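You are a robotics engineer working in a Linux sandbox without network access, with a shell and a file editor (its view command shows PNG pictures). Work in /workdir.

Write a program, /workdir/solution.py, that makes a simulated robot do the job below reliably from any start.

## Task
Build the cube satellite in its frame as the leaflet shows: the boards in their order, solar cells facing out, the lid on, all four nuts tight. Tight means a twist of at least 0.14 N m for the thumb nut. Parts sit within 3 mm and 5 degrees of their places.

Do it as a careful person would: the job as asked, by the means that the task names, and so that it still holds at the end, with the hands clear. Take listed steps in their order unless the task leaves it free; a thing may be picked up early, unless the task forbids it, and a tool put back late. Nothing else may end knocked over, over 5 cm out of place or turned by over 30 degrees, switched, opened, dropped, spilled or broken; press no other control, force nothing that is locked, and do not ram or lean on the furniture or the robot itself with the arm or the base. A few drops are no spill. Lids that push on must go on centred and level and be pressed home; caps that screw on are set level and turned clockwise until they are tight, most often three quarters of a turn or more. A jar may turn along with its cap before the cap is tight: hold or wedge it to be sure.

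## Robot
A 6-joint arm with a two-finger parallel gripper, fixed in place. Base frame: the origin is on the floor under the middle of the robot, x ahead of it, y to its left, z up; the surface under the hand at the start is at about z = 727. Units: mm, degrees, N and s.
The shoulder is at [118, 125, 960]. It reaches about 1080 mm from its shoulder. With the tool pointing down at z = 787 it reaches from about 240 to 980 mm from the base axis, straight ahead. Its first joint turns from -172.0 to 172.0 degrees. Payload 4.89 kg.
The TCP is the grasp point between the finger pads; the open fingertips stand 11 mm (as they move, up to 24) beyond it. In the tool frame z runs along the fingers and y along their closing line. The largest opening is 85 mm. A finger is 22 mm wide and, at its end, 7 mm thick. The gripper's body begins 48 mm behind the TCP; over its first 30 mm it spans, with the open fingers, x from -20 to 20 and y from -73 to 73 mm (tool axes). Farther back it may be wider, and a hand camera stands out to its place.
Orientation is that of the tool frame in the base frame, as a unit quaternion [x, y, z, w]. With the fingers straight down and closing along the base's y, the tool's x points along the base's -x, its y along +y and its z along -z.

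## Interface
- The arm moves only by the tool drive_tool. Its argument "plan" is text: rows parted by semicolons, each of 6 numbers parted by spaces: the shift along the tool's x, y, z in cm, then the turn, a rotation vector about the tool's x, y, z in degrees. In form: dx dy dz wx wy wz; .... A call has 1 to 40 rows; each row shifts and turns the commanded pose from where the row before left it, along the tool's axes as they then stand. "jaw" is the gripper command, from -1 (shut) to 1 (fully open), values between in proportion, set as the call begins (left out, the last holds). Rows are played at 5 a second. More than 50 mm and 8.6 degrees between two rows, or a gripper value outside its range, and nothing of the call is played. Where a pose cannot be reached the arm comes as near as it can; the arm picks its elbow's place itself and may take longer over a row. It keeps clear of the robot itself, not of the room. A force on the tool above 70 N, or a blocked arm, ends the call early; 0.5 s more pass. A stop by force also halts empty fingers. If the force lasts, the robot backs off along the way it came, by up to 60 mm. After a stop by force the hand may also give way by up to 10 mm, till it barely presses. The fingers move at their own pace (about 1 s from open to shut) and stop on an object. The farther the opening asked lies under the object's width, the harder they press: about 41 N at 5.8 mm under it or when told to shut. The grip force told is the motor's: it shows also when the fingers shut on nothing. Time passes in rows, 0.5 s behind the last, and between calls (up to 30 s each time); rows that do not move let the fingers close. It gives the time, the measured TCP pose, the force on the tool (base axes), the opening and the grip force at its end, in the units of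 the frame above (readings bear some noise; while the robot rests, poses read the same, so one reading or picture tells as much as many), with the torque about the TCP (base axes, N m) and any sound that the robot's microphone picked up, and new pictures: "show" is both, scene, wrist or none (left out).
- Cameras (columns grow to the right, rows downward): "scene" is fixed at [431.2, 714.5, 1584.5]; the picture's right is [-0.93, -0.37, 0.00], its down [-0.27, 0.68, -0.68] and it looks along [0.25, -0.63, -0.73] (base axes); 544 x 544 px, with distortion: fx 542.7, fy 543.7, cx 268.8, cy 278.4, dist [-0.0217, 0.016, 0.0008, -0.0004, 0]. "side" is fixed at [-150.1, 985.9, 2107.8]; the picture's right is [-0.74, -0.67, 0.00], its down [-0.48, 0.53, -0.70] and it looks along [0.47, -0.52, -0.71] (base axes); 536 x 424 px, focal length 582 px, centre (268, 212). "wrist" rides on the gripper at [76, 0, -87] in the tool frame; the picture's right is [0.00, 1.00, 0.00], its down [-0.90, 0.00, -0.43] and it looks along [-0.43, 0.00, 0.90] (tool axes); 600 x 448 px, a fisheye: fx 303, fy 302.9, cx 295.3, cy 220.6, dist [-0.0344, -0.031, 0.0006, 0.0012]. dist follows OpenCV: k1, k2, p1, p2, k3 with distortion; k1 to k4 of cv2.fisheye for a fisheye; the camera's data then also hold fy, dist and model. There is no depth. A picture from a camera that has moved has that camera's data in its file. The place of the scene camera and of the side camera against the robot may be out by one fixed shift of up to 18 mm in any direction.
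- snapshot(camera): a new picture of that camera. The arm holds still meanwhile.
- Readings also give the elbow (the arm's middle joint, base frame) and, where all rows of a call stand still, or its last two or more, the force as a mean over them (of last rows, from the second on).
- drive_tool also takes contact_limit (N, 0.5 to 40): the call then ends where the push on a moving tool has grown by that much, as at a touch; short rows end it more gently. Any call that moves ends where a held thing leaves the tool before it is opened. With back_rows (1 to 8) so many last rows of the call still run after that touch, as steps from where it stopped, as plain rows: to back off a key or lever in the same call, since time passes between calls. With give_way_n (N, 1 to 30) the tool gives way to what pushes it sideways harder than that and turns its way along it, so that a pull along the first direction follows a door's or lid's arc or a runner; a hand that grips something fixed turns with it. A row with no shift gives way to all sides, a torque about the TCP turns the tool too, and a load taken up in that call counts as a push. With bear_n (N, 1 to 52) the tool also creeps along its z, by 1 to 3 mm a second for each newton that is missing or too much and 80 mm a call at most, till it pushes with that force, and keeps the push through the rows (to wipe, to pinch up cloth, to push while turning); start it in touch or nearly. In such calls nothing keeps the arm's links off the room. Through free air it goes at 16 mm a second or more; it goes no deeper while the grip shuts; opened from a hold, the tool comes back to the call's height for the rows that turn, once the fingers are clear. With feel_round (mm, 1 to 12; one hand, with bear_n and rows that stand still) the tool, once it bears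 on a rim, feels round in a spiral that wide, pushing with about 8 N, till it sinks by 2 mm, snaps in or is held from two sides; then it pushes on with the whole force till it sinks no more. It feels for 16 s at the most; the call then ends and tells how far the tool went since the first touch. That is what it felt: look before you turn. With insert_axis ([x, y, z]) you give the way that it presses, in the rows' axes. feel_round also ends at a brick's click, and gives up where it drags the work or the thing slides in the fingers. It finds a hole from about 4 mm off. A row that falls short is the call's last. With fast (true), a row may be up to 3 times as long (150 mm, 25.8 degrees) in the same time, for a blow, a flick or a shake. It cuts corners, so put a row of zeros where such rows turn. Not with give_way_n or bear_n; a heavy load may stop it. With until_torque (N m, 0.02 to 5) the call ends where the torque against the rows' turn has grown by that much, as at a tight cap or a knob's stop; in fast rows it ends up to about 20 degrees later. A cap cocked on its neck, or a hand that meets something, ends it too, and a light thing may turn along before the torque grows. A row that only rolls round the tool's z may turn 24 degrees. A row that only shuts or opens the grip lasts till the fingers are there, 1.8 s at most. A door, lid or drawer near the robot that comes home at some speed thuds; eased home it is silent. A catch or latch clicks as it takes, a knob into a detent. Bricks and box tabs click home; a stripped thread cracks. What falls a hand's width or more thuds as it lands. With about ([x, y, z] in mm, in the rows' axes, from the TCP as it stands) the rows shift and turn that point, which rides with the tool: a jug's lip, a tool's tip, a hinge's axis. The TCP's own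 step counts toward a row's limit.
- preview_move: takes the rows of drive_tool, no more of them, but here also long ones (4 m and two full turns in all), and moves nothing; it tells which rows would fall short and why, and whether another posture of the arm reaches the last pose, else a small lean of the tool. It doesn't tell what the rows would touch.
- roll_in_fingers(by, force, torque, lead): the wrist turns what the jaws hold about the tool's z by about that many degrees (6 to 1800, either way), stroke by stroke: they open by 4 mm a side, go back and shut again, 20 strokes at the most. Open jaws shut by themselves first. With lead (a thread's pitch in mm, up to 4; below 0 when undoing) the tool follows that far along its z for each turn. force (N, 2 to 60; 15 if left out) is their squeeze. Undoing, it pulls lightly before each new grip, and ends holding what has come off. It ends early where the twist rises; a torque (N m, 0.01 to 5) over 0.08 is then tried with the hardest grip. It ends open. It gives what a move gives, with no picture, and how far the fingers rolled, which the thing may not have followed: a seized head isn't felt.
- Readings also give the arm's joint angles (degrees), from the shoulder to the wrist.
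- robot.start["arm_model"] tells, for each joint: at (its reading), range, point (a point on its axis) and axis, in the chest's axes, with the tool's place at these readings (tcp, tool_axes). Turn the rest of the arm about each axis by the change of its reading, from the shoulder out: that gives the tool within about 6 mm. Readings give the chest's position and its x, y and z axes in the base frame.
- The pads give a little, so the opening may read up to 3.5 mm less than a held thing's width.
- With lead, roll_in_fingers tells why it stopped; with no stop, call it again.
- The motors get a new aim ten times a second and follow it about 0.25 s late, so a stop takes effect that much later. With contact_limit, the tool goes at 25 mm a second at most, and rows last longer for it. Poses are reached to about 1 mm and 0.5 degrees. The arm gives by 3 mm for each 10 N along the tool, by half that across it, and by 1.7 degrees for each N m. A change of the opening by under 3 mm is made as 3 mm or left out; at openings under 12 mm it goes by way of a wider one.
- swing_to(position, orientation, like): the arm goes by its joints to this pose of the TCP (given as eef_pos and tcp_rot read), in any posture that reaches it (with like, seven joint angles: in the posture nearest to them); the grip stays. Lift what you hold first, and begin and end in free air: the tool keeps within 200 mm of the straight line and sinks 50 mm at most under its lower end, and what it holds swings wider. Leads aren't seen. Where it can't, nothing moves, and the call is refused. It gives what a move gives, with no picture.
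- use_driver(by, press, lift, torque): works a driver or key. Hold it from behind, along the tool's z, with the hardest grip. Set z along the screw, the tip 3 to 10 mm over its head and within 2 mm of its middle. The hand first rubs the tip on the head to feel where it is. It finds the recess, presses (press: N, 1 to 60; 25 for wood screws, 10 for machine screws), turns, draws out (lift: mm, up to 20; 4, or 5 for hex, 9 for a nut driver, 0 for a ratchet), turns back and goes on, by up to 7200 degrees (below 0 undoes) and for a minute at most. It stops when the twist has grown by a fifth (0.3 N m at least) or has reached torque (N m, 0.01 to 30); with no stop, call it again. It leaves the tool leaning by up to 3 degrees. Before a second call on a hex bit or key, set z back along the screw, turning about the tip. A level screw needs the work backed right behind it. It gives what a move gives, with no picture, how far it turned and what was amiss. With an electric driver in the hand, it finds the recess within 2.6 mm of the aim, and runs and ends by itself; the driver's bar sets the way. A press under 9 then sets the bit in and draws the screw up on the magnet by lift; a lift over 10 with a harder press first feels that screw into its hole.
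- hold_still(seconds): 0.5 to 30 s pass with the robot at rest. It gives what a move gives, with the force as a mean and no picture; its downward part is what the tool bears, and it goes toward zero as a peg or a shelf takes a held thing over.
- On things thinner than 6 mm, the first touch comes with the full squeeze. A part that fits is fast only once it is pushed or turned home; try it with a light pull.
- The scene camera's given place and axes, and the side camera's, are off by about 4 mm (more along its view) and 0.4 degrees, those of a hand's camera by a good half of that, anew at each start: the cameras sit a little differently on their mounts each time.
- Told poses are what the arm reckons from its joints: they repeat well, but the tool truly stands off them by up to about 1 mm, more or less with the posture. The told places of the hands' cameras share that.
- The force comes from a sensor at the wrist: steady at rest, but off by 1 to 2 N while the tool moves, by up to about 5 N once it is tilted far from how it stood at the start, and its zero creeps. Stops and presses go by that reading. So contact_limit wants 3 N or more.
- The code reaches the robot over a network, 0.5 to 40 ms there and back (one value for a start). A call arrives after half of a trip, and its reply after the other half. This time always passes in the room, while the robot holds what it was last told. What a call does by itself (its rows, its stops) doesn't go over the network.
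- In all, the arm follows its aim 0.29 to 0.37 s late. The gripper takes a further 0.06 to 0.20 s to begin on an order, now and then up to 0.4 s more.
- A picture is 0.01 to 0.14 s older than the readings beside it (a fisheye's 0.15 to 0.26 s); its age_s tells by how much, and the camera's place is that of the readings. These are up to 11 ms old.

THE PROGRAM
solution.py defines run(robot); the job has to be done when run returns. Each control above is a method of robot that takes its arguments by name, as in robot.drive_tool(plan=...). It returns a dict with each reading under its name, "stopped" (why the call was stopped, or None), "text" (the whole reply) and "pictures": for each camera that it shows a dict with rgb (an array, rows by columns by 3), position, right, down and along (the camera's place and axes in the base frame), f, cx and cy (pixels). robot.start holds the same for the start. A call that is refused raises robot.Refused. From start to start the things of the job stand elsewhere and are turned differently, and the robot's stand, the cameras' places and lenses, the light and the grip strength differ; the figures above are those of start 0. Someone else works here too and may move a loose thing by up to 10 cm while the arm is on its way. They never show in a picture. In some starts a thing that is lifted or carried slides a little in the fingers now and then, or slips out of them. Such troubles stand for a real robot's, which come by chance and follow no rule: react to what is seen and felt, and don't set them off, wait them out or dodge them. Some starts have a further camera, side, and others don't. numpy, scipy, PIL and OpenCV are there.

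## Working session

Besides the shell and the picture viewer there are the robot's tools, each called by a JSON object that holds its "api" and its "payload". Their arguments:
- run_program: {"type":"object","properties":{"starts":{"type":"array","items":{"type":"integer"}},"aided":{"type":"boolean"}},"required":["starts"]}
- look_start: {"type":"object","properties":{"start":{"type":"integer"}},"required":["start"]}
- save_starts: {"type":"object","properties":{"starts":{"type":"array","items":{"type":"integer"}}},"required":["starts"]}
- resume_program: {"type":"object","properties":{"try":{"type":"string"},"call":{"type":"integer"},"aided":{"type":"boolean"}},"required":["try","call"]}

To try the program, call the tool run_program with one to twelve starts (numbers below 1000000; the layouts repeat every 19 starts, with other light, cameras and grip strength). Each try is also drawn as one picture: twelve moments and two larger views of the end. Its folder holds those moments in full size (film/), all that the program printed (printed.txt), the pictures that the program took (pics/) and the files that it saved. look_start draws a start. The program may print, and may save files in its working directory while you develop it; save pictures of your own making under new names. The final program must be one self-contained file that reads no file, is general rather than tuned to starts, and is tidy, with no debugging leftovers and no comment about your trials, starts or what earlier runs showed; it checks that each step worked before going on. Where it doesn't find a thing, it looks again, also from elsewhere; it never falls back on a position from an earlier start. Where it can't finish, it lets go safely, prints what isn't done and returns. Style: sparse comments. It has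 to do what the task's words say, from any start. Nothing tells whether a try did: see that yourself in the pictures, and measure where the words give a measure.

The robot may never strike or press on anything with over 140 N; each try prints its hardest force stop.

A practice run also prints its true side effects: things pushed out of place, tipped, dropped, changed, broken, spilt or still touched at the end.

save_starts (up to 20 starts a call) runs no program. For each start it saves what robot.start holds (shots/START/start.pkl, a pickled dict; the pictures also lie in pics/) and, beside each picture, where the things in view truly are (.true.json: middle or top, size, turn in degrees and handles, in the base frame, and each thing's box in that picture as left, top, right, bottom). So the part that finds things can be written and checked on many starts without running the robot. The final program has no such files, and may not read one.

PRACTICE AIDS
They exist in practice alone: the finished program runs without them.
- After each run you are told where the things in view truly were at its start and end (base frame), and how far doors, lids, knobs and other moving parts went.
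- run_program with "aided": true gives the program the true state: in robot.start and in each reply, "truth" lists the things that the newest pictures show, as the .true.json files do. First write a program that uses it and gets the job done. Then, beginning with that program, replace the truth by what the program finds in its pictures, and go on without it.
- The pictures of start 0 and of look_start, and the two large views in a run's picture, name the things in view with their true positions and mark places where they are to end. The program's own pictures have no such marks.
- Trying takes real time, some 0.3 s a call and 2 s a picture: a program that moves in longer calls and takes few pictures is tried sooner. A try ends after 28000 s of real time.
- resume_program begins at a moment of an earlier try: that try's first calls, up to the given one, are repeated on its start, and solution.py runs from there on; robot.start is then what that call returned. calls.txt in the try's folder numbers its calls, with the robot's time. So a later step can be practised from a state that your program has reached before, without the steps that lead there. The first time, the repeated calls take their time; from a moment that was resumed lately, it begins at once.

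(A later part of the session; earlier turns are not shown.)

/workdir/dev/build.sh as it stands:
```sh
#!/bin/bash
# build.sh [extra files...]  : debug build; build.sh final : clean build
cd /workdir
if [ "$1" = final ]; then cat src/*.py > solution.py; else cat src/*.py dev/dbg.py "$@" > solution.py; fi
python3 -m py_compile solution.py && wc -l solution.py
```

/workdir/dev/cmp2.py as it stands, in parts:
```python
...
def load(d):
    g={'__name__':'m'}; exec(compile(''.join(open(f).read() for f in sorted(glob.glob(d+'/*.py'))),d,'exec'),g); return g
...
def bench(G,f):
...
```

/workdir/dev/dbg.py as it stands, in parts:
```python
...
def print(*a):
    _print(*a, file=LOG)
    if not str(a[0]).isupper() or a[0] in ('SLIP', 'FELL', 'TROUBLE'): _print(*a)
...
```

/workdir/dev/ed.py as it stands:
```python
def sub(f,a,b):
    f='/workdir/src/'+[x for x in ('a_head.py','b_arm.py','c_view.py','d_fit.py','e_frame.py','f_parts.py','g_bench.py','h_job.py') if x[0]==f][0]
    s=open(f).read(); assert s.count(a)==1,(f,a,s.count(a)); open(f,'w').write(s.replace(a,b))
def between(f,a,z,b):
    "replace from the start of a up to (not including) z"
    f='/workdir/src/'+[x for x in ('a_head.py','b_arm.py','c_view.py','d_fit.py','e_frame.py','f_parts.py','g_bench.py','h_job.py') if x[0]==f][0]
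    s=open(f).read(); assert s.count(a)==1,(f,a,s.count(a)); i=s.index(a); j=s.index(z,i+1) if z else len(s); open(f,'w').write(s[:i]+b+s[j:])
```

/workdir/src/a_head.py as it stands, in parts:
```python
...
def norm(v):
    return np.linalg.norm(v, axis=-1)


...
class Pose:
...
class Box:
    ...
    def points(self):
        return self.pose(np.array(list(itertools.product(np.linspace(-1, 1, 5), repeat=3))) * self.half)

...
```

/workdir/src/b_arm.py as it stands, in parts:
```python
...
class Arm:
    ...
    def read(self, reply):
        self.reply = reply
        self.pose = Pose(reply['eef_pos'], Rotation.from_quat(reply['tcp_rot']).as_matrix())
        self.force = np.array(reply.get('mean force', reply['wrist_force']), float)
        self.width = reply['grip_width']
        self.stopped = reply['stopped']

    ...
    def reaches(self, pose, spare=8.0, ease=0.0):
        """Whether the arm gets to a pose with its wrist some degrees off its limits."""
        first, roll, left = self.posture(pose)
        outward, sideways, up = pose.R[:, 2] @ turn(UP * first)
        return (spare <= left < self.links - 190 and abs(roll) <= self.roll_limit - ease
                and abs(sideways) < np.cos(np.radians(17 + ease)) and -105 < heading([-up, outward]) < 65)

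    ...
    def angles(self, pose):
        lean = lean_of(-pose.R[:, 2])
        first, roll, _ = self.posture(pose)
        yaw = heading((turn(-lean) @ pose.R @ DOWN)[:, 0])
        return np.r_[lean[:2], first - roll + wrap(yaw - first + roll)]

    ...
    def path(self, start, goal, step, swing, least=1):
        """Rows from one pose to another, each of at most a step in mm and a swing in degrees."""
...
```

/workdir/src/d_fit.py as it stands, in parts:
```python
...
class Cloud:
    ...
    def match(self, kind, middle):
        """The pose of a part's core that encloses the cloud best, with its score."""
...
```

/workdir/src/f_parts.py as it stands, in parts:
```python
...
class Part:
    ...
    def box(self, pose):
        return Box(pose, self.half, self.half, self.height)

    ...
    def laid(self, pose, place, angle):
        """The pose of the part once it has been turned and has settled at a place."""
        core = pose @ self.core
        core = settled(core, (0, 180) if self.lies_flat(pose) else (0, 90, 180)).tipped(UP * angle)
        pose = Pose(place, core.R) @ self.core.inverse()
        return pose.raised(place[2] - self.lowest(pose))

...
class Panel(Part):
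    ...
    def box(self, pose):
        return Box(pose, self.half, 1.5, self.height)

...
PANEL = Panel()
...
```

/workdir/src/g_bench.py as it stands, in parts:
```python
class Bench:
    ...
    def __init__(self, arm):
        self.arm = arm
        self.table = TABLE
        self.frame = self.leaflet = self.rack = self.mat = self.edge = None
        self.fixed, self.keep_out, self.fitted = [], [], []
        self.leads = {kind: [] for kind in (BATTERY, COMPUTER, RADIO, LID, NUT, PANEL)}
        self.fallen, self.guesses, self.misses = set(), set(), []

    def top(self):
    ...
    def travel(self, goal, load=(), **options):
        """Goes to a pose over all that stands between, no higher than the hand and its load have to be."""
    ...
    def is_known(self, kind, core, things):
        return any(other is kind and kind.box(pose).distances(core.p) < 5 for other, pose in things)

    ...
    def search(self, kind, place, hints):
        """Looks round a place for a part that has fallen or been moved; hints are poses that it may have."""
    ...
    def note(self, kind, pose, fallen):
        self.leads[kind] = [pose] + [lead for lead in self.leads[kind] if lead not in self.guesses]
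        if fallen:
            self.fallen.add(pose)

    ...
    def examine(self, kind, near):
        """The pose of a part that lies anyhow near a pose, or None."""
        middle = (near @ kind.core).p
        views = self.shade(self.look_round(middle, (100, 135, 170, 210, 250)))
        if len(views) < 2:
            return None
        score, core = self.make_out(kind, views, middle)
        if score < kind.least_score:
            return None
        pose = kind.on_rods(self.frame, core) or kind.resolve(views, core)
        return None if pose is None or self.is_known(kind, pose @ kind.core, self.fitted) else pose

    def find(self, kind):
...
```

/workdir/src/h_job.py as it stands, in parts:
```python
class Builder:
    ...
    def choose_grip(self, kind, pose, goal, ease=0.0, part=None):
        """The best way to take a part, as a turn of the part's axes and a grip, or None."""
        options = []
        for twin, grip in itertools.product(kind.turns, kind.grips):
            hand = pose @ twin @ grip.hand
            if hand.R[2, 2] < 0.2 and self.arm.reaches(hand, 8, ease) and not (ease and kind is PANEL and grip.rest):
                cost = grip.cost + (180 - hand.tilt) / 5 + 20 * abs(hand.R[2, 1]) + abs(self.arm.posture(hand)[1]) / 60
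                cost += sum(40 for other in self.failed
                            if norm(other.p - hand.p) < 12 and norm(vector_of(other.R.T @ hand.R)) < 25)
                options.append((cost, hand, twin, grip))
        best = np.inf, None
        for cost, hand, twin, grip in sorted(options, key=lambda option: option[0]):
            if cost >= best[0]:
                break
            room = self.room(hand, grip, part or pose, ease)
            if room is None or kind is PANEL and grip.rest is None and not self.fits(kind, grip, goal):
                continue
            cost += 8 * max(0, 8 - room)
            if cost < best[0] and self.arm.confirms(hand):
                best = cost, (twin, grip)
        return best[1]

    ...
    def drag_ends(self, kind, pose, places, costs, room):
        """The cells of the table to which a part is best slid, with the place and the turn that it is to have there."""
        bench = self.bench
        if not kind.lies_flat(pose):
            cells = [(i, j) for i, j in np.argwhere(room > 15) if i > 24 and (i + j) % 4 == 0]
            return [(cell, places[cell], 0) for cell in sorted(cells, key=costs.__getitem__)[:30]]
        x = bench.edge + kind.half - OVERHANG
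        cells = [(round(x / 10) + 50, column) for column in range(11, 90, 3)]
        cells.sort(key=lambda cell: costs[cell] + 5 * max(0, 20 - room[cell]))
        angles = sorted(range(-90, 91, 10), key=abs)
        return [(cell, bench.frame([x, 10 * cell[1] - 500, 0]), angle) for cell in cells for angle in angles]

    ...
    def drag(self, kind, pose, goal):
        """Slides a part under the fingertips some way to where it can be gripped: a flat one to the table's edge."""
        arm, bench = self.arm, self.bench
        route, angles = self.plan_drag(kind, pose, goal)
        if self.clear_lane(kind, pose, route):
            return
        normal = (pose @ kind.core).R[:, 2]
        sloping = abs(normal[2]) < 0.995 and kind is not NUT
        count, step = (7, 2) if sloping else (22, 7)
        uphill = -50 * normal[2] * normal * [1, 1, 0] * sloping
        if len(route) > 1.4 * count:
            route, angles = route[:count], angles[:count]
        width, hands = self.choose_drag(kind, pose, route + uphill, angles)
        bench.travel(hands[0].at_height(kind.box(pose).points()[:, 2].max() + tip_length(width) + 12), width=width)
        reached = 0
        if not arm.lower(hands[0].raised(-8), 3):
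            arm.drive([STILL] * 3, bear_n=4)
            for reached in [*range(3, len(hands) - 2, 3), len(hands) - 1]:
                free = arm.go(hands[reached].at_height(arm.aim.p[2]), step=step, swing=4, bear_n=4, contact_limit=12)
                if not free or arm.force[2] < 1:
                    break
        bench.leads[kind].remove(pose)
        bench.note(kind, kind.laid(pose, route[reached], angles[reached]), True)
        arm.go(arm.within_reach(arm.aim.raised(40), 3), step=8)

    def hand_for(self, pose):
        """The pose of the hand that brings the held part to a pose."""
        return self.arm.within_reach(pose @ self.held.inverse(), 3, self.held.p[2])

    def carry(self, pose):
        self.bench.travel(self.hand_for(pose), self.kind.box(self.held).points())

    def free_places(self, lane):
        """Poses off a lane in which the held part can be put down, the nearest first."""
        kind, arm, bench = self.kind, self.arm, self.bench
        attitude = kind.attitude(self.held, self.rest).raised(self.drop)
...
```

```bash
cd /workdir && cat > dev/t27.py <<'E'
import glob,re,pickle,numpy as np
w=lambda a:(a+180)%360-180
out=[]
for f in sorted(glob.glob('runs/0[1-4]*/log.txt')):
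    d=f[:-8]; L=open(f).read().split('\n'); pick=None; lost=None; last=None; pic=None
    for l in L:
        m=re.match(r'[\d.]+ (\S+) p \[([^]]*)\] a \[([^]]*)\].* w ([\d.]+) g',l)
        if m:
            a=np.array(m[3].split(),float); p=np.array(m[2].split(),float); last=(p,a)
            if 'pick' in m[1] and 'grip' in m[1]:
                pick=a[2] if 2<float(m[4])<4.5 and abs(a[:2]).max()<8 and p[2]>800 else None; lost=None
            if 'press_home' in m[1] or 'put_down' in m[1]: pick=None
        if l.startswith('   PIC'): pic=l.split()[1]
        if pick is not None and lost is None and re.search('slipped out|dropped on purpose|left the tool',l): lost=w(last[1][2]-pick); where=last[0]; pick=None
        if lost is not None and l.startswith('FOUND solar'):
            m=re.match(r'FOUND solar panel \[([^]]*)\] (\d+) (-?\d+)',l)
            try:
                D=pickle.load(open(f'{d}/{pic}.pkl','rb')); c=np.array(m[1].split(),float)+D['frame'][0]
                t=min([t for t in D['truth'] if 'solar' in t['name']],key=lambda t:np.linalg.norm(t['centre']-c))
                if 'fallen' in l: out.append(abs(w(t['yaw']-180-lost))); print(d[5:],'at loss',round(lost),'z',round(where[2]-727-88),'core tilt',m[2],'true tilt',t['tilt'],'turn',round(w(t['yaw']-180-lost)),'nat' if 'FELL' not in ''.join(L) else '')
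            except Exception as e: pass
            lost=None
out=np.array(out); print(len(out),(out<90).sum(),np.sort(out).round())
E
python dev/t27.py | tail -45
```

```text
043_start52 at loss -179 z 140 core tilt 11 true tilt 93 turn 53 
044_start7 at loss -79 z 81 core tilt 176 true tilt 94 turn 28 
045_start0 at loss 42 z 56 core tilt 180 true tilt 90 turn -47 
045_start16 at loss -42 z 105 core tilt 180 true tilt 90 turn 18 
045_start17 at loss -63 z 142 core tilt 174 true tilt 85 turn 22 
5 5 [18. 22. 28. 47. 53.]
```

```bash
cd /workdir && grep -v "PIC\|look\|STRAY" runs/037_start1/log.txt | grep -B8 -A8 -m1 "FELL solar" | cut -c1-170; grep -m3 "FOUND solar" runs/037_start1/log.txt runs/032_start8/log.txt runs/030_start6/log.txt
```

```text
285.9 fit>take>pick>travel>drive p [ 785.5 -303.8  865.6] a [ 0.1 -0.2 -0.6] F [ 0.5 -0.2  0. ] M [0.04, 0.08, -0.02] w 23.9 g 0.1 
287.0 fit>take>pick>settle>drive p [ 785.6 -303.7  865.7] a [ 0.1 -0.2 -0.6] F [ 0.1 -0.1 -0.1] M [0.03, 0.04, -0.02] w 23.9 g 0.0 
290.1 fit>take>pick>lower>drive p [ 785.3 -304.5  820.3] a [ 0.1 -0.2 -0.6] F [-0.4 -0.6  0.2] M [0.09, -0.05, 0.0] w 23.9 g 0.0 
291.4 fit>take>pick>grip>drive p [ 785.2 -304.9  820.2] a [-0.2 -0.2 -0.1] F [-0.2 -1.4  0.4] M [-0.04, -0.02, 0.01] w 2.8 g 19.9 
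292.6 fit>enter>carry>travel>rise>drive p [ 784.7 -303.6  847. ] a [ 0.1 -0.2 -0.1] F [ 0.  -0.2  0. ] M [0.04, 0.01, -0.03] w 2.8 g 19.4 
295.2 fit>enter>carry>travel>drive p [ 864.7 -131.6  945.1] a [ -0.    0.2 -57. ] F [ 0.2 -1.5 -0.6] M [0.23, 0.02, -0.01] w 2.8 g 20.0 
296.6 fit>enter>carry>travel>drive p [ 873.6 -112.5  956.2] a [ -0.1   0.1 -63.1] F [ 0.1 -0.   0.2] M [0.05, -0.01, -0.01] w 16.8 g 0.2 
298.7 fit>enter>carry>travel>drive p [ 873.6 -112.5  956.2] a [ -0.1   0.1 -63.1] F [ 0.1 -0.1  0.1] M [-0.03, 0.05, -0.03] w 0.0 g 20.4 
FELL solar panel [([33.0, -186.0, 4.0], 92)]
Trouble: dropped on purpose.
300.0 recover>let_go>grip>drive p [ 873.6 -112.5  956.2] a [ -0.1   0.1 -63.1] F [ 0.1 -0.1  0. ] M [0.03, -0.01, -0.03] w 23.9 g 0.1 
301.5 recover>let_go>drive p [ 873.5 -112.4 1000.3] a [ -0.1   0.1 -63.1] F [ 0.  -0.6  0.3] M [0.09, 0.01, -0.02] w 23.9 g 0.0 
305.9 recover>search>rise>drive p [ 784.8 -283.4  966.8] a [  0.1  -0.1 -90.6] F [-0.7 -0.8  0.1] M [0.13, -0.08, -0.02] w 85.1 g 0.2 
EXAMINE solar panel 0.82 [  33. -185.    5.] 2
FOUND solar panel [  33.2 -185.7    4.6] 3 21
354.2 fit>take>drag>plan_drag>feel_edge>travel>rise>drive p [ 913.2 -203.9  833.7] a [  -7.2    9.4 -159. ] F [ 0.8 -0.9 -0.3] M [0.14, 0.1, -0.06] w 85.1 g 0.1 
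358.9 fit>take>drag>plan_drag>feel_edge>travel>drive p [ 504.7 -228.8  830.9] a [-0.  -0.3 -0.1] F [ 0.3 -0.9 -0.1] M [0.15, 0.05, -0.02] w 0.0 g 19.0 
runs/037_start1/log.txt:FOUND solar panel [ -79.7 -273.9   49.5] 90 0
runs/037_start1/log.txt:FOUND solar panel [  33.2 -185.7    4.6] 3 21
runs/037_start1/log.txt:FOUND solar panel [  35.1 -203.8    1.9] 0 38
runs/032_start8/log.txt:FOUND solar panel [ -79.6 -274.6   49.5] 90 0
runs/032_start8/log.txt:FOUND solar panel [ -58.3 -196.9    2.2] 0 -2
runs/032_start8/log.txt:FOUND solar panel [ -58.4 -196.9    2. ] 0 178
runs/030_start6/log.txt:FOUND solar panel [ -79.8 -274.4   49.4] 90 1
runs/030_start6/log.txt:FOUND solar panel [  31.6 -141.1    5.2] 177 -68
runs/030_start6/log.txt:FOUND solar panel [ -79.1 -319.6   49.4] 90 0
```

```bash
cd /workdir && sed -i "s/if 'fallen' in l: out/if int(m[2])!=90 or 'fallen' in l: out/; s/except Exception as e: pass/except Exception as e: print('?',d,str(e)[:40])/" dev/t27.py && python dev/t27.py | grep -v "^?" | awk '{printf "%s|%s z%s t%s/%s turn %s%s ; ", $1,$4,$6,$9,$12,$14,$15} END {print ""; print $0}'
```

```text
030_start4|-31 z87 t180/90 turn 12 ; 030_start4|0 z58 t158/112 turn 0 ; 030_start4|-55 z66 t160/100 turn 111 ; 030_start4|38 z79 t180/90 turn -96 ; 030_start5|-63 z142 t174/95 turn -176 ; 030_start6|-64 z140 t177/92 turn -4 ; 030_start6|0 z80 t179/90 turn -69 ; 030_start8|-44 z108 t180/90 turn 18 ; 032_start10|0 z81 t96/3 turn 0 ; 032_start5|-63 z141 t173/96 turn -180 ; 032_start5|0 z117 t3/90 turn -93 ; 032_start5|-70 z75 t174/90 turn 44 ; 032_start5|24 z59 t180/90 turn -25 ; 032_start6|-63 z142 t174/85 turn 50 ; 032_start6|0 z90 t180/90 turn 0 ; 032_start6|-47 z61 t158/90 turn 22 ; 032_start6|26 z69 t180/90 turn -9 ; 032_start8|-44 z107 t0/90 turn 42 ; 032_start8|31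 z42 t163/70 turn -31 ; 032_start8|55 z110 t177/87 turn 24 ; 036_start1|72 z130 t174/93 turn -13 ; 037_start1|-63 z141 t3/92 turn 85 ; 037_start1|0 z83 t180/90 turn 123 ; 037_start1|-31 z51 t180/90 turn 33 ; 037_start10|-62 z141 t172/84 turn 21 ; 037_start10|0 z98 t180/90 turn 0 ; 037_start10|-32 z51 t14/69 turn 33 ; 037_start10|38 z77 t162/90 turn -86 ; 037_start13|-26 z75 t180/90 turn 114 ; 037_start13|0 z140 t171/81 turn 2 ; 037_start13|-63 z70 t180/90 turn -63 ; 037_start13|48 z94 t180/90 turn -102 ; 037_start16|-63 z142 t180/90 turn 32 ; 037_start16|0 z110 t180/90 turn 3 ; 037_start16|71 z75 t160/103 turn -23 ; 037_start16|24 z60 t180/90 turn -14 ; 037_start3|-83 z141 t173/96 turn -66 ; 037_start3|0 z58 t162/108 turn -14 ; 037_start3|32 z50 t20/70 turn -32 ; 037_start3|33 z73 t159/111 turn -25 ; 037_start6|-31 z87 t170/84 turn 22 ; 037_start6|0 z90 t164/74 turn -6 ; 037_start6|-31 z50 t159/90 turn 30 ; 037_start6|67 z133 t0/90 turn -61 ; 043_start52|-179 z140 t11/93 turn 53 ; 044_start7|-79 z81 t176/94 turn 28 ; 045_start0|42 z56 t180/90 turn -47 ; 045_start16|-42 z105 t180/90 turn 18 ; 045_start17|-63 z142 t174/85 turn 22 ; 49|0. z0. t3./9. turn 13.14. ; 18.|22. z23. t25./31. turn 32. ; 33.|44. z50. t63./85. turn 93. ; 96.|114. z176. t/ turn  ; 
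  96. 102. 111. 114. 123. 176. 180.]
```

```bash
cd /workdir && cp -r src dev/src_old5 && python - <<'E'
import sys; sys.path.insert(0,'dev')
from ed import *
sub('g',"""        self.fallen, self.guesses, self.misses = set(), set(), []
""","""        self.fallen, self.guesses, self.misses, self.last = set(), set(), [], {}
""")
sub('g',"""        self.leads[kind] = [pose] + [lead for lead in self.leads[kind] if lead not in self.guesses]
""","""        self.leads[kind] = [pose] + [lead for lead in self.leads[kind] if lead not in self.guesses]
        self.last[kind] = pose
""")
sub('g',"""        return None if pose is None or self.is_known(kind, pose @ kind.core, self.fitted) else pose
""","""        if pose is None or self.is_known(kind, pose @ kind.core, self.fitted):
            return None
        # A panel's top and foot look alike, but toppling doesn't turn its width axis.
        flipped = kind is PANEL and pose.R[:, 0] @ self.last.get(kind, pose).R[:, 0] < 0
        return pose @ kind.turns[1] if flipped else pose
""")
sub('h',"""        options = []
        for twin, grip in itertools.product(kind.turns, kind.grips):
            hand = pose @ twin @ grip.hand
            if hand.R[2, 2] < 0.2 and self.arm.reaches(hand, 8, ease) and not (ease and kind is PANEL and grip.rest):
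""","""        options, ways = [], itertools.product(kind.turns, kind.grips)
        if ease and kind is PANEL:
            ways = [(Pose(), grip) for grip in kind.grips if grip.rest is None]
        for twin, grip in ways:
            hand = pose @ twin @ grip.hand
            if hand.R[2, 2] < 0.2 and self.arm.reaches(hand, 8, ease):
""")
sub('h',"""        \"\"\"The best way to take a part, as a turn of the part's axes and a grip, or None.\"\"\"
""","""        \"\"\"The best way to take a part, as a turn of its axes and a grip, or None; with ease, to plan ahead.\"\"\"
""")
sub('h',"angles = sorted(range(-90, 91, 10), key=abs)","angles = sorted(range(-180, 180, 10), key=abs)")
sub('h',"kind.laid(pose, route[reached], angles[reached])","kind.laid(pose, route[reached], angles[reached] * (width > 0))")
sub('h',"""        self.bench.travel(self.hand_for(pose), self.kind.box(self.held).points())
""","""        try:
            self.bench.travel(self.hand_for(pose), self.kind.box(self.held).points())
        finally:
            self.bench.last[self.kind] = self.arm.pose @ self.held
""")
E
cat > dev/mode.py <<'E'
SEED, ROWS = 21, (2, 13)
MODE = lambda rng: [3, 4, 5, 6]
E
dev/build.sh dev/mode.py dev/drops.py; awk 'length>120' src/*.py
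```

```text
2022 solution.py
```

{"api": "run_program", "payload": {"starts": [2,4,7,9,11,15], "aided": true}}

```text
start 2: the program ran to its end; ended at 1328 s after 754 calls; force stops 0; side effects: none; picture: runs/046_start2/film.png
truly, at the start (base frame, mm): battery board middle [744.0, 362.0, 749.0], turned -143.0 degrees; computer board middle [601.0, 146.0, 747.0], turned -12.0 degrees; radio board middle [835.0, 84.0, 746.0], turned -87.0 degrees; solar panel middle [735.0, -305.0, 776.0], turned -180.0 degrees; solar panel middle [735.0, -351.0, 776.0], turned -180.0 degrees; solar panel middle [735.0, -399.0, 776.0], turned 180.0 degrees; solar panel middle [735.0, -445.0, 776.0], turned -180.0 degrees; antenna lid middle [827.0, -211.0, 735.0], turned 149.0 degrees; thumb nut middle [619.0, -13.0, 738.0], turned 73.0 degrees; thumb nut middle [692.0, 182.0, 738.0], turned -134.0 degrees; thumb nut middle [747.0, 193.0, 738.0], turned 135.0 degrees; thumb nut middle [570.0, -135.0, 738.0], turned 166.0 degrees
truly, at the end (base frame, mm): battery board middle [815.0, -30.0, 765.0], turned -90.0 degrees; computer board middle [815.0, -30.0, 787.0], turned -90.0 degrees; radio board middle [815.0, -30.0, 810.0], turned -90.0 degrees; solar panel middle [862.0, -30.0, 787.0], turned 90.0 degrees; solar panel middle [816.0, 17.0, 787.0], turned 0.0 degrees; solar panel middle [815.0, -77.0, 787.0], turned 0.0 degrees; solar panel middle [769.0, -31.0, 787.0], turned -90.0 degrees; antenna lid middle [566.0, -391.0, 735.0], turned 180.0 degrees; thumb nut middle [619.0, -13.0, 738.0], turned 73.0 degrees; thumb nut middle [692.0, 182.0, 738.0], turned -134.0 degrees; thumb nut middle [747.0, 193.0, 738.0], turned 135.0 degrees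; thumb nut middle [570.0, -135.0, 738.0], turned 166.0 degrees; leaflet middle [1042.0, 32.0, 860.0], turned -93.0 degrees
Trouble: a part slipped out of the fingers.
Trouble: the radio board isn't gripped right.
FELL solar panel [([-139.0, -124.0, 2.0], 90)]
Trouble: dropped on purpose.
FELL solar panel [([-166.0, -198.0, 2.0], 90)]
Trouble: dropped on purpose.
Trouble: a part slipped out of the fingers.
FELL solar panel [([-11.0, -319.0, 17.0], 90)]
Trouble: dropped on purpose.
FELL solar panel [([48.0, -196.0, 2.0], 90)]
Trouble: dropped on purpose.
All done.

start 4: the program ran to its end; ended at 1268 s after 750 calls; force stops 0; side effects: none; picture: runs/046_start4/film.png
truly, at the start (base frame, mm): battery board middle [838.0, 143.0, 749.0], turned -177.0 degrees; computer board middle [924.0, 312.0, 747.0], turned -19.0 degrees; radio board middle [759.0, 251.0, 746.0], turned -69.0 degrees; solar panel middle [735.0, -255.0, 776.0], turned 180.0 degrees; solar panel middle [735.0, -301.0, 776.0], turned 180.0 degrees; solar panel middle [735.0, -349.0, 776.0], turned 180.0 degrees; solar panel middle [735.0, -395.0, 776.0], turned 180.0 degrees; antenna lid middle [618.0, -99.0, 735.0], turned -150.0 degrees; thumb nut middle [687.0, 365.0, 738.0], turned -95.0 degrees; thumb nut middle [567.0, 59.0, 738.0], turned 138.0 degrees; thumb nut middle [590.0, 269.0, 738.0], turned 69.0 degrees; thumb nut middle [663.0, 93.0, 738.0], turned -6.0 degrees
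truly, at the end (base frame, mm): battery board middle [816.0, 19.0, 765.0], turned -90.0 degrees; computer board middle [815.0, 19.0, 787.0], turned -90.0 degrees; radio board middle [816.0, 20.0, 810.0], turned -90.0 degrees; solar panel middle [861.0, 20.0, 787.0], turned 90.0 degrees; solar panel middle [816.0, 67.0, 787.0], turned 180.0 degrees; solar panel middle [815.0, -27.0, 787.0], turned 0.0 degrees; solar panel middle [768.0, 20.0, 787.0], turned -90.0 degrees; antenna lid middle [566.0, -61.0, 735.0], turned -180.0 degrees; thumb nut middle [687.0, 365.0, 738.0], turned -95.0 degrees; thumb nut middle [567.0, 59.0, 738.0], turned 138.0 degrees; thumb nut middle [590.0, 269.0, 738.0], turned 69.0 degrees; thumb nut middle [663.0, 93.0, 738.0], turned -6.0 degrees; leaflet middle [1018.0, 14.0, 860.0], turned -90.0 degrees
FELL solar panel [([-34.0, -171.0, 1.0], 90)]
Trouble: dropped on purpose.
FELL solar panel [([-62.0, -190.0, 1.0], 90)]
Trouble: dropped on purpose.
FELL solar panel [([-20.0, -286.0, 17.0], 91)]
Trouble: dropped on purpose.
FELL solar panel [([-80.0, -370.0, 28.0], 90)]
Trouble: dropped on purpose.
All done.

start 7: the program ran to its end; ended at 1284 s after 735 calls; force stops 0; side effects: none; picture: runs/046_start7/film.png
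truly, at the start (base frame, mm): battery board middle [895.0, 144.0, 749.0], turned 7.0 degrees; computer board middle [695.0, 219.0, 747.0], turned 82.0 degrees; radio board middle [613.0, -144.0, 746.0], turned 103.0 degrees; solar panel middle [785.0, -355.0, 776.0], turned -180.0 degrees; solar panel middle [785.0, -401.0, 776.0], turned -180.0 degrees; solar panel middle [785.0, -449.0, 776.0], turned 180.0 degrees; solar panel middle [785.0, -495.0, 776.0], turned -180.0 degrees; antenna lid middle [693.0, 37.0, 735.0], turned -41.0 degrees; thumb nut middle [933.0, 67.0, 738.0], turned -42.0 degrees; thumb nut middle [729.0, -256.0, 738.0], turned -93.0 degrees; thumb nut middle [733.0, -186.0, 738.0], turned -21.0 degrees; thumb nut middle [821.0, -238.0, 738.0], turned 122.0 degrees
truly, at the end (base frame, mm): battery board middle [865.0, -81.0, 765.0], turned -90.0 degrees; computer board middle [866.0, -80.0, 787.0], turned -90.0 degrees; radio board middle [865.0, -80.0, 810.0], turned -89.0 degrees; solar panel middle [911.0, -80.0, 787.0], turned 90.0 degrees; solar panel middle [865.0, -33.0, 787.0], turned -180.0 degrees; solar panel middle [865.0, -126.0, 787.0], turned 0.0 degrees; solar panel middle [819.0, -80.0, 787.0], turned -90.0 degrees; antenna lid middle [693.0, 37.0, 735.0], turned -41.0 degrees; thumb nut middle [933.0, 67.0, 738.0], turned -42.0 degrees; thumb nut middle [655.0, -200.0, 738.0], turned -93.0 degrees; thumb nut middle [733.0, -186.0, 738.0], turned -21.0 degrees; thumb nut middle [695.0, -120.0, 738.0], turned 93.0 degrees; leaflet middle [1092.0, -192.0, 860.0], turned -97.0 degrees
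Trouble: a part slipped out of the fingers.
Trouble: a part slipped out of the fingers.
Trouble: a part slipped out of the fingers.
FELL solar panel [([-67.0, -212.0, 6.0], 90)]
Trouble: dropped on purpose.
FELL solar panel [([-75.0, -276.0, 34.0], 57)]
Trouble: dropped on purpose.
FELL solar panel [([-15.0, -233.0, 7.0], 98)]
Trouble: dropped on purpose.
FELL solar panel [([58.0, -164.0, 1.0], 90)]
Trouble: dropped on purpose.
All done.

start 9: the program ran to its end; ended at 2015 s after 2009 calls; force stops 0; side effects: none; picture: runs/046_start9/film.png
truly, at the start (base frame, mm): battery board middle [746.0, 345.0, 749.0], turned -116.0 degrees; computer board middle [602.0, 509.0, 747.0], turned -147.0 degrees; radio board middle [627.0, 235.0, 746.0], turned 90.0 degrees; solar panel middle [685.0, -155.0, 776.0], turned -180.0 degrees; solar panel middle [685.0, -201.0, 776.0], turned -180.0 degrees; solar panel middle [685.0, -249.0, 776.0], turned 180.0 degrees; solar panel middle [685.0, -295.0, 776.0], turned -180.0 degrees; antenna lid middle [672.0, -62.0, 735.0], turned -108.0 degrees; thumb nut middle [648.0, 42.0, 738.0], turned 33.0 degrees; thumb nut middle [700.0, 213.0, 738.0], turned -100.0 degrees; thumb nut middle [587.0, 138.0, 738.0], turned -18.0 degrees; thumb nut middle [551.0, -65.0, 738.0], turned 156.0 degrees
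truly, at the end (base frame, mm): battery board middle [765.0, 121.0, 765.0], turned -90.0 degrees; computer board middle [765.0, 121.0, 787.0], turned -90.0 degrees; radio board middle [765.0, 119.0, 810.0], turned -90.0 degrees; solar panel middle [812.0, 119.0, 787.0], turned 90.0 degrees; solar panel middle [765.0, 166.0, 787.0], turned -180.0 degrees; solar panel middle [766.0, 73.0, 787.0], turned 0.0 degrees; solar panel middle [718.0, 120.0, 787.0], turned -90.0 degrees; antenna lid middle [667.0, -61.0, 735.0], turned -108.0 degrees; thumb nut middle [615.0, 220.0, 738.0], turned 17.0 degrees; thumb nut middle [700.0, 213.0, 738.0], turned -100.0 degrees; thumb nut middle [587.0, 138.0, 738.0], turned -18.0 degrees; thumb nut middle [551.0, -65.0, 738.0], turned 156.0 degrees; leaflet middle [952.0, 118.0, 860.0], turned -83.0 degrees
FELL solar panel [([-45.0, -172.0, 11.0], 90)]
Trouble: dropped on purpose.
FELL solar panel [([-58.0, -175.0, 12.0], 90)]
Trouble: dropped on purpose.
FELL solar panel [([-140.0, -315.0, 17.0], 90)]
Trouble: dropped on purpose.
Trouble: the solar panel jams.
Trouble: the solar panel doesn't go in.
FELL solar panel [([-82.0, -308.0, 28.0], 90)]
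Trouble: dropped on purpose.
All done.

start 11: the program ran to its end; ended at 1658 s after 885 calls; force stops 0; side effects: none; picture: runs/046_start11/film.png
truly, at the start (base frame, mm): battery board middle [814.0, 173.0, 749.0], turned -38.0 degrees; computer board middle [865.0, 329.0, 747.0], turned 62.0 degrees; radio board middle [655.0, 85.0, 746.0], turned 108.0 degrees; solar panel middle [785.0, -305.0, 776.0], turned -180.0 degrees; solar panel middle [785.0, -351.0, 776.0], turned -180.0 degrees; solar panel middle [785.0, -399.0, 776.0], turned 180.0 degrees; solar panel middle [785.0, -445.0, 776.0], turned -180.0 degrees; antenna lid middle [806.0, -199.0, 735.0], turned 94.0 degrees; thumb nut middle [742.0, 290.0, 738.0], turned 40.0 degrees; thumb nut middle [694.0, -174.0, 738.0], turned 173.0 degrees; thumb nut middle [572.0, 199.0, 738.0], turned -65.0 degrees; thumb nut middle [691.0, -123.0, 738.0], turned 173.0 degrees
truly, at the end (base frame, mm): battery board middle [865.0, -30.0, 765.0], turned -90.0 degrees; computer board middle [865.0, -30.0, 787.0], turned -90.0 degrees; radio board middle [865.0, -30.0, 810.0], turned -90.0 degrees; solar panel middle [911.0, -31.0, 787.0], turned 90.0 degrees; solar panel middle [866.0, 17.0, 787.0], turned 0.0 degrees; solar panel middle [865.0, -76.0, 787.0], turned 0.0 degrees; solar panel middle [818.0, -30.0, 787.0], turned 90.0 degrees; antenna lid middle [616.0, 330.0, 735.0], turned 60.0 degrees; thumb nut middle [742.0, 290.0, 738.0], turned 40.0 degrees; thumb nut middle [617.0, -159.0, 737.0], turned 157.0 degrees; thumb nut middle [572.0, 199.0, 738.0], turned -65.0 degrees; thumb nut middle [691.0, -123.0, 738.0], turned 173.0 degrees; leaflet middle [1072.0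, 106.0, 860.0], turned -92.0 degrees
FELL solar panel [([-83.0, -158.0, 16.0], 105)]
Trouble: dropped on purpose.
FELL solar panel [([-82.0, -243.0, 21.0], 110)]
Trouble: dropped on purpose.
Trouble: a part slipped out of the fingers.
FELL solar panel [([-70.0, -320.0, 35.0], 64)]
Trouble: dropped on purpose.
Trouble: the fingers don't get to the solar panel.
Trouble: the fingers don't get to the solar panel.
FELL solar panel [([1.0, -212.0, 2.0], 90)]
Trouble: dropped on purpose.
Trouble: the solar panel doesn't go in.
All done.

start 15: the program ran to its end; ended at 9819 s after 6273 calls; force stops 0; side effects: cs panel0 on the floor; picture: runs/046_start15/film.png
truly, at the start (base frame, mm): battery board middle [761.0, 397.0, 749.0], turned -1.0 degrees; computer board middle [824.0, 244.0, 747.0], turned -99.0 degrees; radio board middle [689.0, 79.0, 746.0], turned -33.0 degrees; solar panel middle [835.0, -205.0, 776.0], turned 180.0 degrees; solar panel middle [835.0, -251.0, 776.0], turned 180.0 degrees; solar panel middle [835.0, -299.0, 776.0], turned 180.0 degrees; solar panel middle [835.0, -345.0, 776.0], turned 180.0 degrees; antenna lid middle [733.0, -73.0, 735.0], turned 105.0 degrees; thumb nut middle [969.0, 207.0, 738.0], turned -121.0 degrees; thumb nut middle [883.0, -89.0, 738.0], turned 76.0 degrees; thumb nut middle [740.0, 225.0, 738.0], turned 58.0 degrees; thumb nut middle [968.0, 282.0, 738.0], turned -98.0 degrees
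truly, at the end (base frame, mm): battery board middle [915.0, 69.0, 765.0], turned -90.0 degrees; computer board middle [916.0, 69.0, 787.0], turned -90.0 degrees; radio board middle [915.0, 69.0, 810.0], turned -90.0 degrees; solar panel middle [1135.0, -120.0, 6.0], turned -1.0 degrees; solar panel middle [961.0, 70.0, 787.0], turned 90.0 degrees; solar panel middle [915.0, 116.0, 787.0], turned 180.0 degrees; solar panel middle [916.0, 23.0, 787.0], turned 0.0 degrees; antenna lid middle [706.0, 9.0, 735.0], turned 120.0 degrees; thumb nut middle [825.0, 389.0, 738.0], turned -135.0 degrees; thumb nut middle [705.0, -230.0, 738.0], turned 91.0 degrees; thumb nut middle [740.0, 225.0, 738.0], turned 58.0 degrees; thumb nut middle [968.0, 282.0, 738.0], turned -98.0 degrees; leaflet middle [1170.0, -7.0, 860.0], turned -97.0 degrees
Trouble: a part slipped out of the fingers.
Trouble: a part slipped out of the fingers.
FELL solar panel [([47.0, -180.0, 1.0], 90)]
Trouble: dropped on purpose.
Trouble: a part slipped out of the fingers.
Trouble: the solar panel doesn't go in.
FELL solar panel [([220.0, -190.0, -721.0], 90), ([-46.0, -142.0, 1.0], 90)]
Trouble: dropped on purpose.
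Trouble: a part slipped out of the fingers.
FELL solar panel [([220.0, -190.0, -721.0], 90), ([-79.0, -360.0, 28.0], 90)]
Trouble: dropped on purpose.
Trouble: the solar panel isn't gripped right.
Trouble: the fingers don't get to the solar panel.
Trouble: the solar panel lies out of reach.
Trouble: the solar panel lies out of reach.
Trouble: the solar panel lies out of reach.
Trouble: the solar panel lies out of reach.
FELL thumb nut [([-15.0, 225.0, 11.0], 0)]
Trouble: dropped on purpose.
Trouble: the solar panel can't be taken the right way round.
Trouble: the solar panel isn't gripped right.
Trouble: the solar panel isn't gripped right.
Stopped: front panel a step went wrong too often
```

```bash
cd /workdir && python dev/ev.py 046_start15 "^STEP|FOUND|GRIP|DRAG|Trouble|FELL" all | head -60 | cut -c1-150
```

```text
STEP 0 battery board 65.0
STEP 0 65.0
FOUND battery board [-153.9  327.3   23. ] 0 89 
GRIP None 65 [ 0.  0. 47.] 180
STEP 1 computer board 117.3
STEP 1 117.3
FOUND computer board [-91.2 174.   23. ] 0 -9 
GRIP None 38 [ 0.  0. 50.] 180
Trouble: a part slipped out of the fingers.
FOUND computer board [-87.5 184.2  23.1] 1 -27 fallen
GRIP None 38 [ 0.  0. 50.] 179
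Trouble: a part slipped out of the fingers.
FOUND computer board [-155.9   35.7   24.1] 162 -23 fallen
GRIP 179 78 [-0.  0. 20.] 163
GRIP 38 78 [-4.  0. 19.] 130
FOUND computer board [-110.4  240.4   16.9] 179 -30 fallen
GRIP 38 78 [-4.  0. 19.] 130
GRIP None 38 [ 0.  0. 50.] 180
FOUND computer board [-250.8  187.8   23.1] 0 -89 fallen
GRIP None 38 [ 0.  0. 50.] 180
STEP 2 radio board 377.5
STEP 2 377.5
FOUND radio board [-227.8    7.8   23. ] 0 56 
GRIP None 40 [ 0.  0. 50.] 180
STEP 3 back panel 419.0
STEP 3 419.0
FOUND solar panel [ -79.8 -274.4   49.5] 90 0 
GRIP None 3 [ 0.  0. 88.] 180
FELL solar panel [([47.0, -180.0, 1.0], 90)]
Trouble: dropped on purpose.
FOUND solar panel [  47.  -180.1    2.8] 180 -57 fallen
GRIP None 25 [ 0.  0. 30.] 180
FOUND lid [-181.8 -142.     2. ] 0 -165 
GRIP None 25 [ 0.  0. 30.] 180
GRIP None 25 [ 0.  0. 30.] 180
Trouble: a part slipped out of the fingers.
FOUND solar panel [  46.8 -180.     2.7] 180 -57 fallen
GRIP None 25 [ 0.  0. 30.] 179
FOUND lid [-182.3 -142.4    2.4] 0 -165 fallen
GRIP None 25 [ 0.  0. 30.] 180
GRIP None 25 [ 0.  0. 30.] 180
FOUND solar panel [  46.9 -180.1    2.8] 180 -57 fallen
GRIP None 19 [ 0.  0. 34.] 180
FOUND thumb nut [ -32.1 -158.3   11. ] 0 0 
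GRIP None 19 [ 0.  0. 34.] 180
GRIP None 19 [ 0.  0. 34.] 180
FOUND solar panel [  46.9 -180.1    2.8] 180 -57 fallen
DRAG [[47.0, -180.0, 0.0], [-160.0, -177.0, 0.0]] 22 -65 165 60
FOUND solar panel [-159.6 -176.6    2.9] 180 -120 fallen
DRAG [[-160.0, -177.0, 0.0], [-320.0, -210.0, 0.0]] 17 -70 160 60
FOUND solar panel [-318.7 -209.7    2.7] 180 171 fallen
DRAG [[-319.0, -210.0, 0.0], [-320.0, -210.0, 0.0]] 2 -20 151 60
FOUND solar panel [-320.2 -209.8    2.8] 180 153 fallen
GRIP None 3 [26.  0. 88.] 90
Trouble: the solar panel doesn't go in.
FOUND solar panel [-97.9 232.4   2.1] 0 -112 fallen
DRAG [[-98.0, 232.0, 0.0], [-270.0, 150.0, 0.0]] 22 13 -168 60
FOUND solar panel [-264.4  152.7    2.2] 0 -99 fallen
DRAG [[-264.0, 153.0, 0.0], [-350.0, -60.0, 0.0]] 22 12 -172 60
FOUND solar panel [ -80.  -320.9   49.5] 90 0 
```

```bash
cd /workdir && python dev/ev.py 046_start9 "^STEP . [a-z]|FOUND|GRIP|DRAG|Trouble|FELL" all | tail -n +10| head -70 | cut -c1-150
```

```text
STEP 3 back panel 209.5
FOUND solar panel [ -80.1 -274.9   49.6] 90 0 
GRIP None 3 [ 0.  0. 88.] 180
FELL solar panel [([-45.0, -172.0, 11.0], 90)]
Trouble: dropped on purpose.
FOUND solar panel [ -44.5 -172.4   12.3] 168 -12 fallen
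GRIP None 19 [ 0.  0. 34.] 180
FOUND thumb nut [-117.6  -78.    11. ] 0 0 
GRIP None 19 [ 0.  0. 34.] 180
GRIP None 19 [ 0.  0. 34.] 180
FOUND solar panel [ -44.4 -172.4   12.2] 167 -12 fallen
DRAG [[-55.0, -170.0, 0.0], [-110.0, -124.0, 0.0]] 7 1 164 0
FOUND solar panel [ -98.  -126.5   11.3] 168 -9 fallen
DRAG [[-99.0, -137.0, 0.0], [-162.0, -83.0, 0.0]] 7 1 76 60
FOUND solar panel [-124.5 -108.4    5.9] 176 -24 fallen
DRAG [[-124.0, -108.0, 0.0], [-319.0, -60.0, 0.0]] 21 170 93 60
FOUND solar panel [-330.6  -44.8    2.4] 180 131 fallen
GRIP None 3 [-2.  0. 85.] 90
STEP 4 left panel 588.4
FOUND solar panel [ -80.1 -321.1   49.5] 90 0 
GRIP None 3 [ 0.  0. 88.] 180
FELL solar panel [([-58.0, -175.0, 12.0], 90)]
Trouble: dropped on purpose.
FOUND solar panel [ -56.6 -175.2   13.6] 165 -1 fallen
DRAG [[-69.0, -175.0, 0.0], [-123.0, -120.0, 0.0]] 7 1 178 60
FOUND solar panel [-106.  -122.6   10.9] 169 -2 fallen
DRAG [[-106.0, -132.0, 0.0], [-170.0, -79.0, 0.0]] 7 2 91 60
FOUND solar panel [-154.4  -92.6    4.9] 177 -20 fallen
DRAG [[-154.0, -93.0, 0.0], [-320.0, -150.0, 0.0]] 18 120 169 60
FOUND solar panel [-315.4 -135.7    2.5] 180 92 fallen
DRAG [[-315.0, -136.0, 0.0], [-320.0, -150.0, 0.0]] 2 40 158 60
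FOUND solar panel [-319.3 -148.4    2.5] 179 129 fallen
GRIP None 3 [14.  0. 88.] 90
STEP 5 right panel 1067.7
FOUND solar panel [ -80.4 -370.7   49.7] 90 0 
GRIP None 3 [ 0.  0. 88.] 180
FELL solar panel [([-140.0, -315.0, 17.0], 90)]
Trouble: dropped on purpose.
FOUND solar panel [-139.1 -314.6   17.9] 159 0 fallen
DRAG [[-122.0, -315.0, 0.0], [-184.0, -310.0, 0.0]] 7 2 -166 60
FOUND solar panel [-154.9 -313.9    5.4] 177 0 fallen
DRAG [[-155.0, -314.0, 0.0], [-320.0, -300.0, 0.0]] 18 80 177 60
FOUND solar panel [-172.8 -311.5    2.4] 179 0 fallen
DRAG [[-173.0, -312.0, 0.0], [-320.0, -300.0, 0.0]] 16 80 162 60
FOUND solar panel [-319.2 -299.3    2.5] 180 79 fallen
GRIP None 3 [-17.   0.  90.] 90
Trouble: the solar panel jams.
FOUND solar panel [-63.6 218.5   2.2] 0 -118 fallen
DRAG [[-64.0, 218.0, 0.0], [-319.0, 210.0, 0.0]] 27 -10 -163 60
FOUND solar panel [-319.1  210.4    1.9] 0 -127 fallen
GRIP None 3 [ 8.  0. 85.] 90
Trouble: the solar panel doesn't go in.
FOUND solar panel [-91.7 226.    2.3] 0 -164 fallen
DRAG [[-92.0, 226.0, 0.0], [-319.0, 240.0, 0.0]] 24 -10 -162 60
FOUND solar panel [-318.6  240.5    1.8] 0 -174 fallen
GRIP None 3 [36. -0. 88.] 90
STEP 6 front panel 1672.8
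FOUND solar panel [ -80.3 -416.5   49.6] 90 0 
GRIP None 3 [ 0.  0. 78.] 180
FELL solar panel [([-82.0, -308.0, 28.0], 90)]
Trouble: dropped on purpose.
FOUND solar panel [ -80.7 -308.5   29.6] 180 -2 fallen
DRAG [[-81.0, -308.0, 0.0], [-320.0, -300.0, 0.0]] 25 70 151 60
FOUND solar panel [-139.7 -309.3   18. ] 160 -1 fallen
DRAG [[-123.0, -309.0, 0.0], [-184.0, -310.0, 0.0]] 7 2 -166 60
FOUND solar panel [-153.9 -310.9    5.5] 177 1 fallen
DRAG [[-154.0, -311.0, 0.0], [-320.0, -300.0, 0.0]] 18 70 178 60
FOUND solar panel [-174.5 -310.2    2.6] 179 2 fallen
DRAG [[-174.0, -310.0, 0.0], [-320.0, -300.0, 0.0]] 16 70 162 60
FOUND solar panel [-319.9 -299.9    2.5] 180 71 fallen
```

```bash
cd /workdir && python dev/ev.py 046_start9 "jams" 0 22 1 | cut -c1-175; python dev/ev.py 046_start9 "doesn't go in" 0 14 0 | cut -c1-175;  python dev/ev.py 046_start15 "doesn't go in" 0 14 0 | cut -c1-175
```

```text
FOUND solar panel [-319.2 -299.3    2.5] 180 79 fallen
GRIP None 3 [-17.   0.  90.] 90
1303 pick>lower [397.4 -187.7 728.9] a [50.1 -74.9 -56.1] F [1. -2. -0.6] w 24.5 g 0.1 
1304 pick>grip [397.5 -187.6 728.9] a [50.1 -74.8 -56.] F [0.7 -2. -0.4] w 2.9 g 24.9 
1316 enter>lower [777. 73.5 923.] a [-0.2 39.3 -0.2] F [1.7 1.3 -1.7] w 2.9 g 24.5 
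OFFSET enter [-3.4  0.5 88.1] -0.0
1321 enter>lower [777.2 73.1 928.2] a [-0.4 38.9 -0.2] F [1.4 1.4 -1.7] w 2.9 g 24.9 @ 12: touch
1339 enter [778.2 76.3 922.2] a [-1.4 39.5 1.] F [-1.2 0.9 5.6] w 3.2 g 24.8 out of reach, approached as far as the arm can
OFFSET enter [-4.2 -1.5 87.3] 1.4
1340 enter>engaged [778.4 79.7 922.2] a [-1.7 39.2 0.9] F [-4.8 -2.8 7.9] w 3.6 g 25.3 
1341 enter>engaged [779.3 72.3 922.5] a [-1.1 39.4 1.6] F [-4.4 2.7 8.6] w 3.2 g 24.8 
1342 enter>engaged [779.4 75.8 922.6] a [-1.5 39.1 1.1] F [-3.3 -0.7 8.] w 3.2 g 24.5 
PUSH True
1344 slide_down>lower [779.9 76. 921.2] a [-1.7 39.2 1.] F [0.7 -0.3 -2.7] w 3.2 g 24.9 @ 3: touch
OFFSET slide_down [-6.3 -0.7 64.6] 1.5
1345 slide_down>lower [779. 75.7 920.5] a [-1.8 39.2 0.9] F [1.7 1.2 -2.2] w 3.2 g 24.8 @ 3: touch
OFFSET slide_down [-5.4 -0.2 63.9] 1.5
1346 slide_down>lower [779.8 75.9 920.3] a [-1.8 39.1 0.9] F [1. 0.1 -2.2] w 3.2 g 24.6 @ 3: touch
OFFSET slide_down [-6.4 -0.4 63.7] 1.5
1347 slide_down>lower [779. 76.1 919.4] a [-1.7 39.6 0.9] F [2.1 -0.3 -2.] w 3.2 g 25.0 @ 3: touch
OFFSET slide_down [-4.8 -0.7 62.8] 1.4
OFFSET slide_down [-4.8 -0.7 62.8] 1.4
Trouble: the solar panel jams.
1363 recover>let_go>put_down>lower [655.7 377.5 784.1] a [-55.2 0.1 -0.3] F [1.3 0.8 1.3] w 3.2 g 24.5 
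EXAMINE solar panel 0.69 [-319.3  209.7    3.2] 1 113_examine_round
FOUND solar panel [-319.1  210.4    1.9] 0 -127 fallen
GRIP None 3 [ 8.  0. 85.] 90
1457 pick>lower [409.2 348.1 728.8] a [-82.8 -34.9 22.8] F [2.1 -0.4 -1.] w 23.9 g 0.1 
1458 pick>grip [409.2 348.1 728.8] a [-82.8 -34.9 22.8] F [2.1 -0.5 -0.7] w 2.9 g 25.0 
1472 enter>lower [757.7 73.8 919.1] a [0.1 30.1 -0.2] F [2. 1.2 -0.3] w 2.9 g 24.8 @ 11: touch
1489 enter [760.2 73.5 917.5] a [-0.1 30.5 0.7] F [1.7 1.2 5.8] w 2.9 g 24.9 
OFFSET enter [-1.9 -0.5 89.4] 0.7
1496 enter>lower [757.4 73.9 918.1] a [0.1 29.9 -0.] F [0.7 0.5 -0.8] w 2.9 g 25.1 @ 11: touch
1513 enter [756.6 73.2 916.9] a [-1.5 29.5 3.1] F [2.2 1.1 5.9] w 2.9 g 24.7 
OFFSET enter [ 0.4 -0.2 88.9] 3.2
1518 enter>lower [757.6 73.5 916.8] a [-0.2 29.8 -0.2] F [1.7 1.7 -0.9] w 2.9 g 25.0 @ 11: touch
1536 enter [763.6 74.5 914.9] a [-1.2 30.3 3.2] F [2.3 1. 5.8] w 2.9 g 24.9 
OFFSET enter [-5.4 -2.1 86.8] 3.2
Trouble: the solar panel doesn't go in.
EXAMINE solar panel 0.71 [-319.9 -210.     2.8] 1 096_examine_round
FOUND solar panel [-320.2 -209.8    2.8] 180 153 fallen
GRIP None 3 [26.  0. 88.] 90
908 pick>lower [552.2 -165.3 729.1] a [66.5 -60.9 -222.] F [4.6 0.7 -2.] w 24.0 g 0.0 
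909 pick>grip [552.2 -165.3 729.1] a [66.4 -60.8 -221.9] F [4.6 0.7 -2.] w 2.9 g 31.6 
922 enter>lower [960.6 43.4 919.2] a [14.9 -0.1 -90.] F [1. 0.6 0.8] w 2.9 g 32.0 @ 11: touch
939 enter [958.5 42.1 918.7] a [14.3 -0.8 -89.9] F [0.8 1. 7.8] w 2.9 g 32.1 out of reach, approached as far as the arm can
OFFSET enter [ 2.2 -1.4 89.2] -0.1
946 enter>lower [960.7 43.8 918.7] a [14.9 -0.4 -89.8] F [1.2 0.6 1.2] w 2.9 g 31.8 @ 11: touch
964 enter [962.5 46.1 917.8] a [15. -0.1 -88.7] F [0.8 0.8 8.] w 3.1 g 31.4 out of reach, approached as far as the arm can
OFFSET enter [-2.9  1.4 88.7] 1.2
969 enter>lower [960.9 43.6 918.3] a [14.8 -0.2 -90.] F [1.1 0.5 1.2] w 2.9 g 31.9 @ 11: touch
986 enter [963. 48. 917.1] a [14.6 -0.1 -89.3] F [0.8 1. 8.2] w 3.1 g 31.6 out of reach, approached as far as the arm can
OFFSET enter [-4.2  1.9 87.8] 0.7
Trouble: the solar panel doesn't go in.
```

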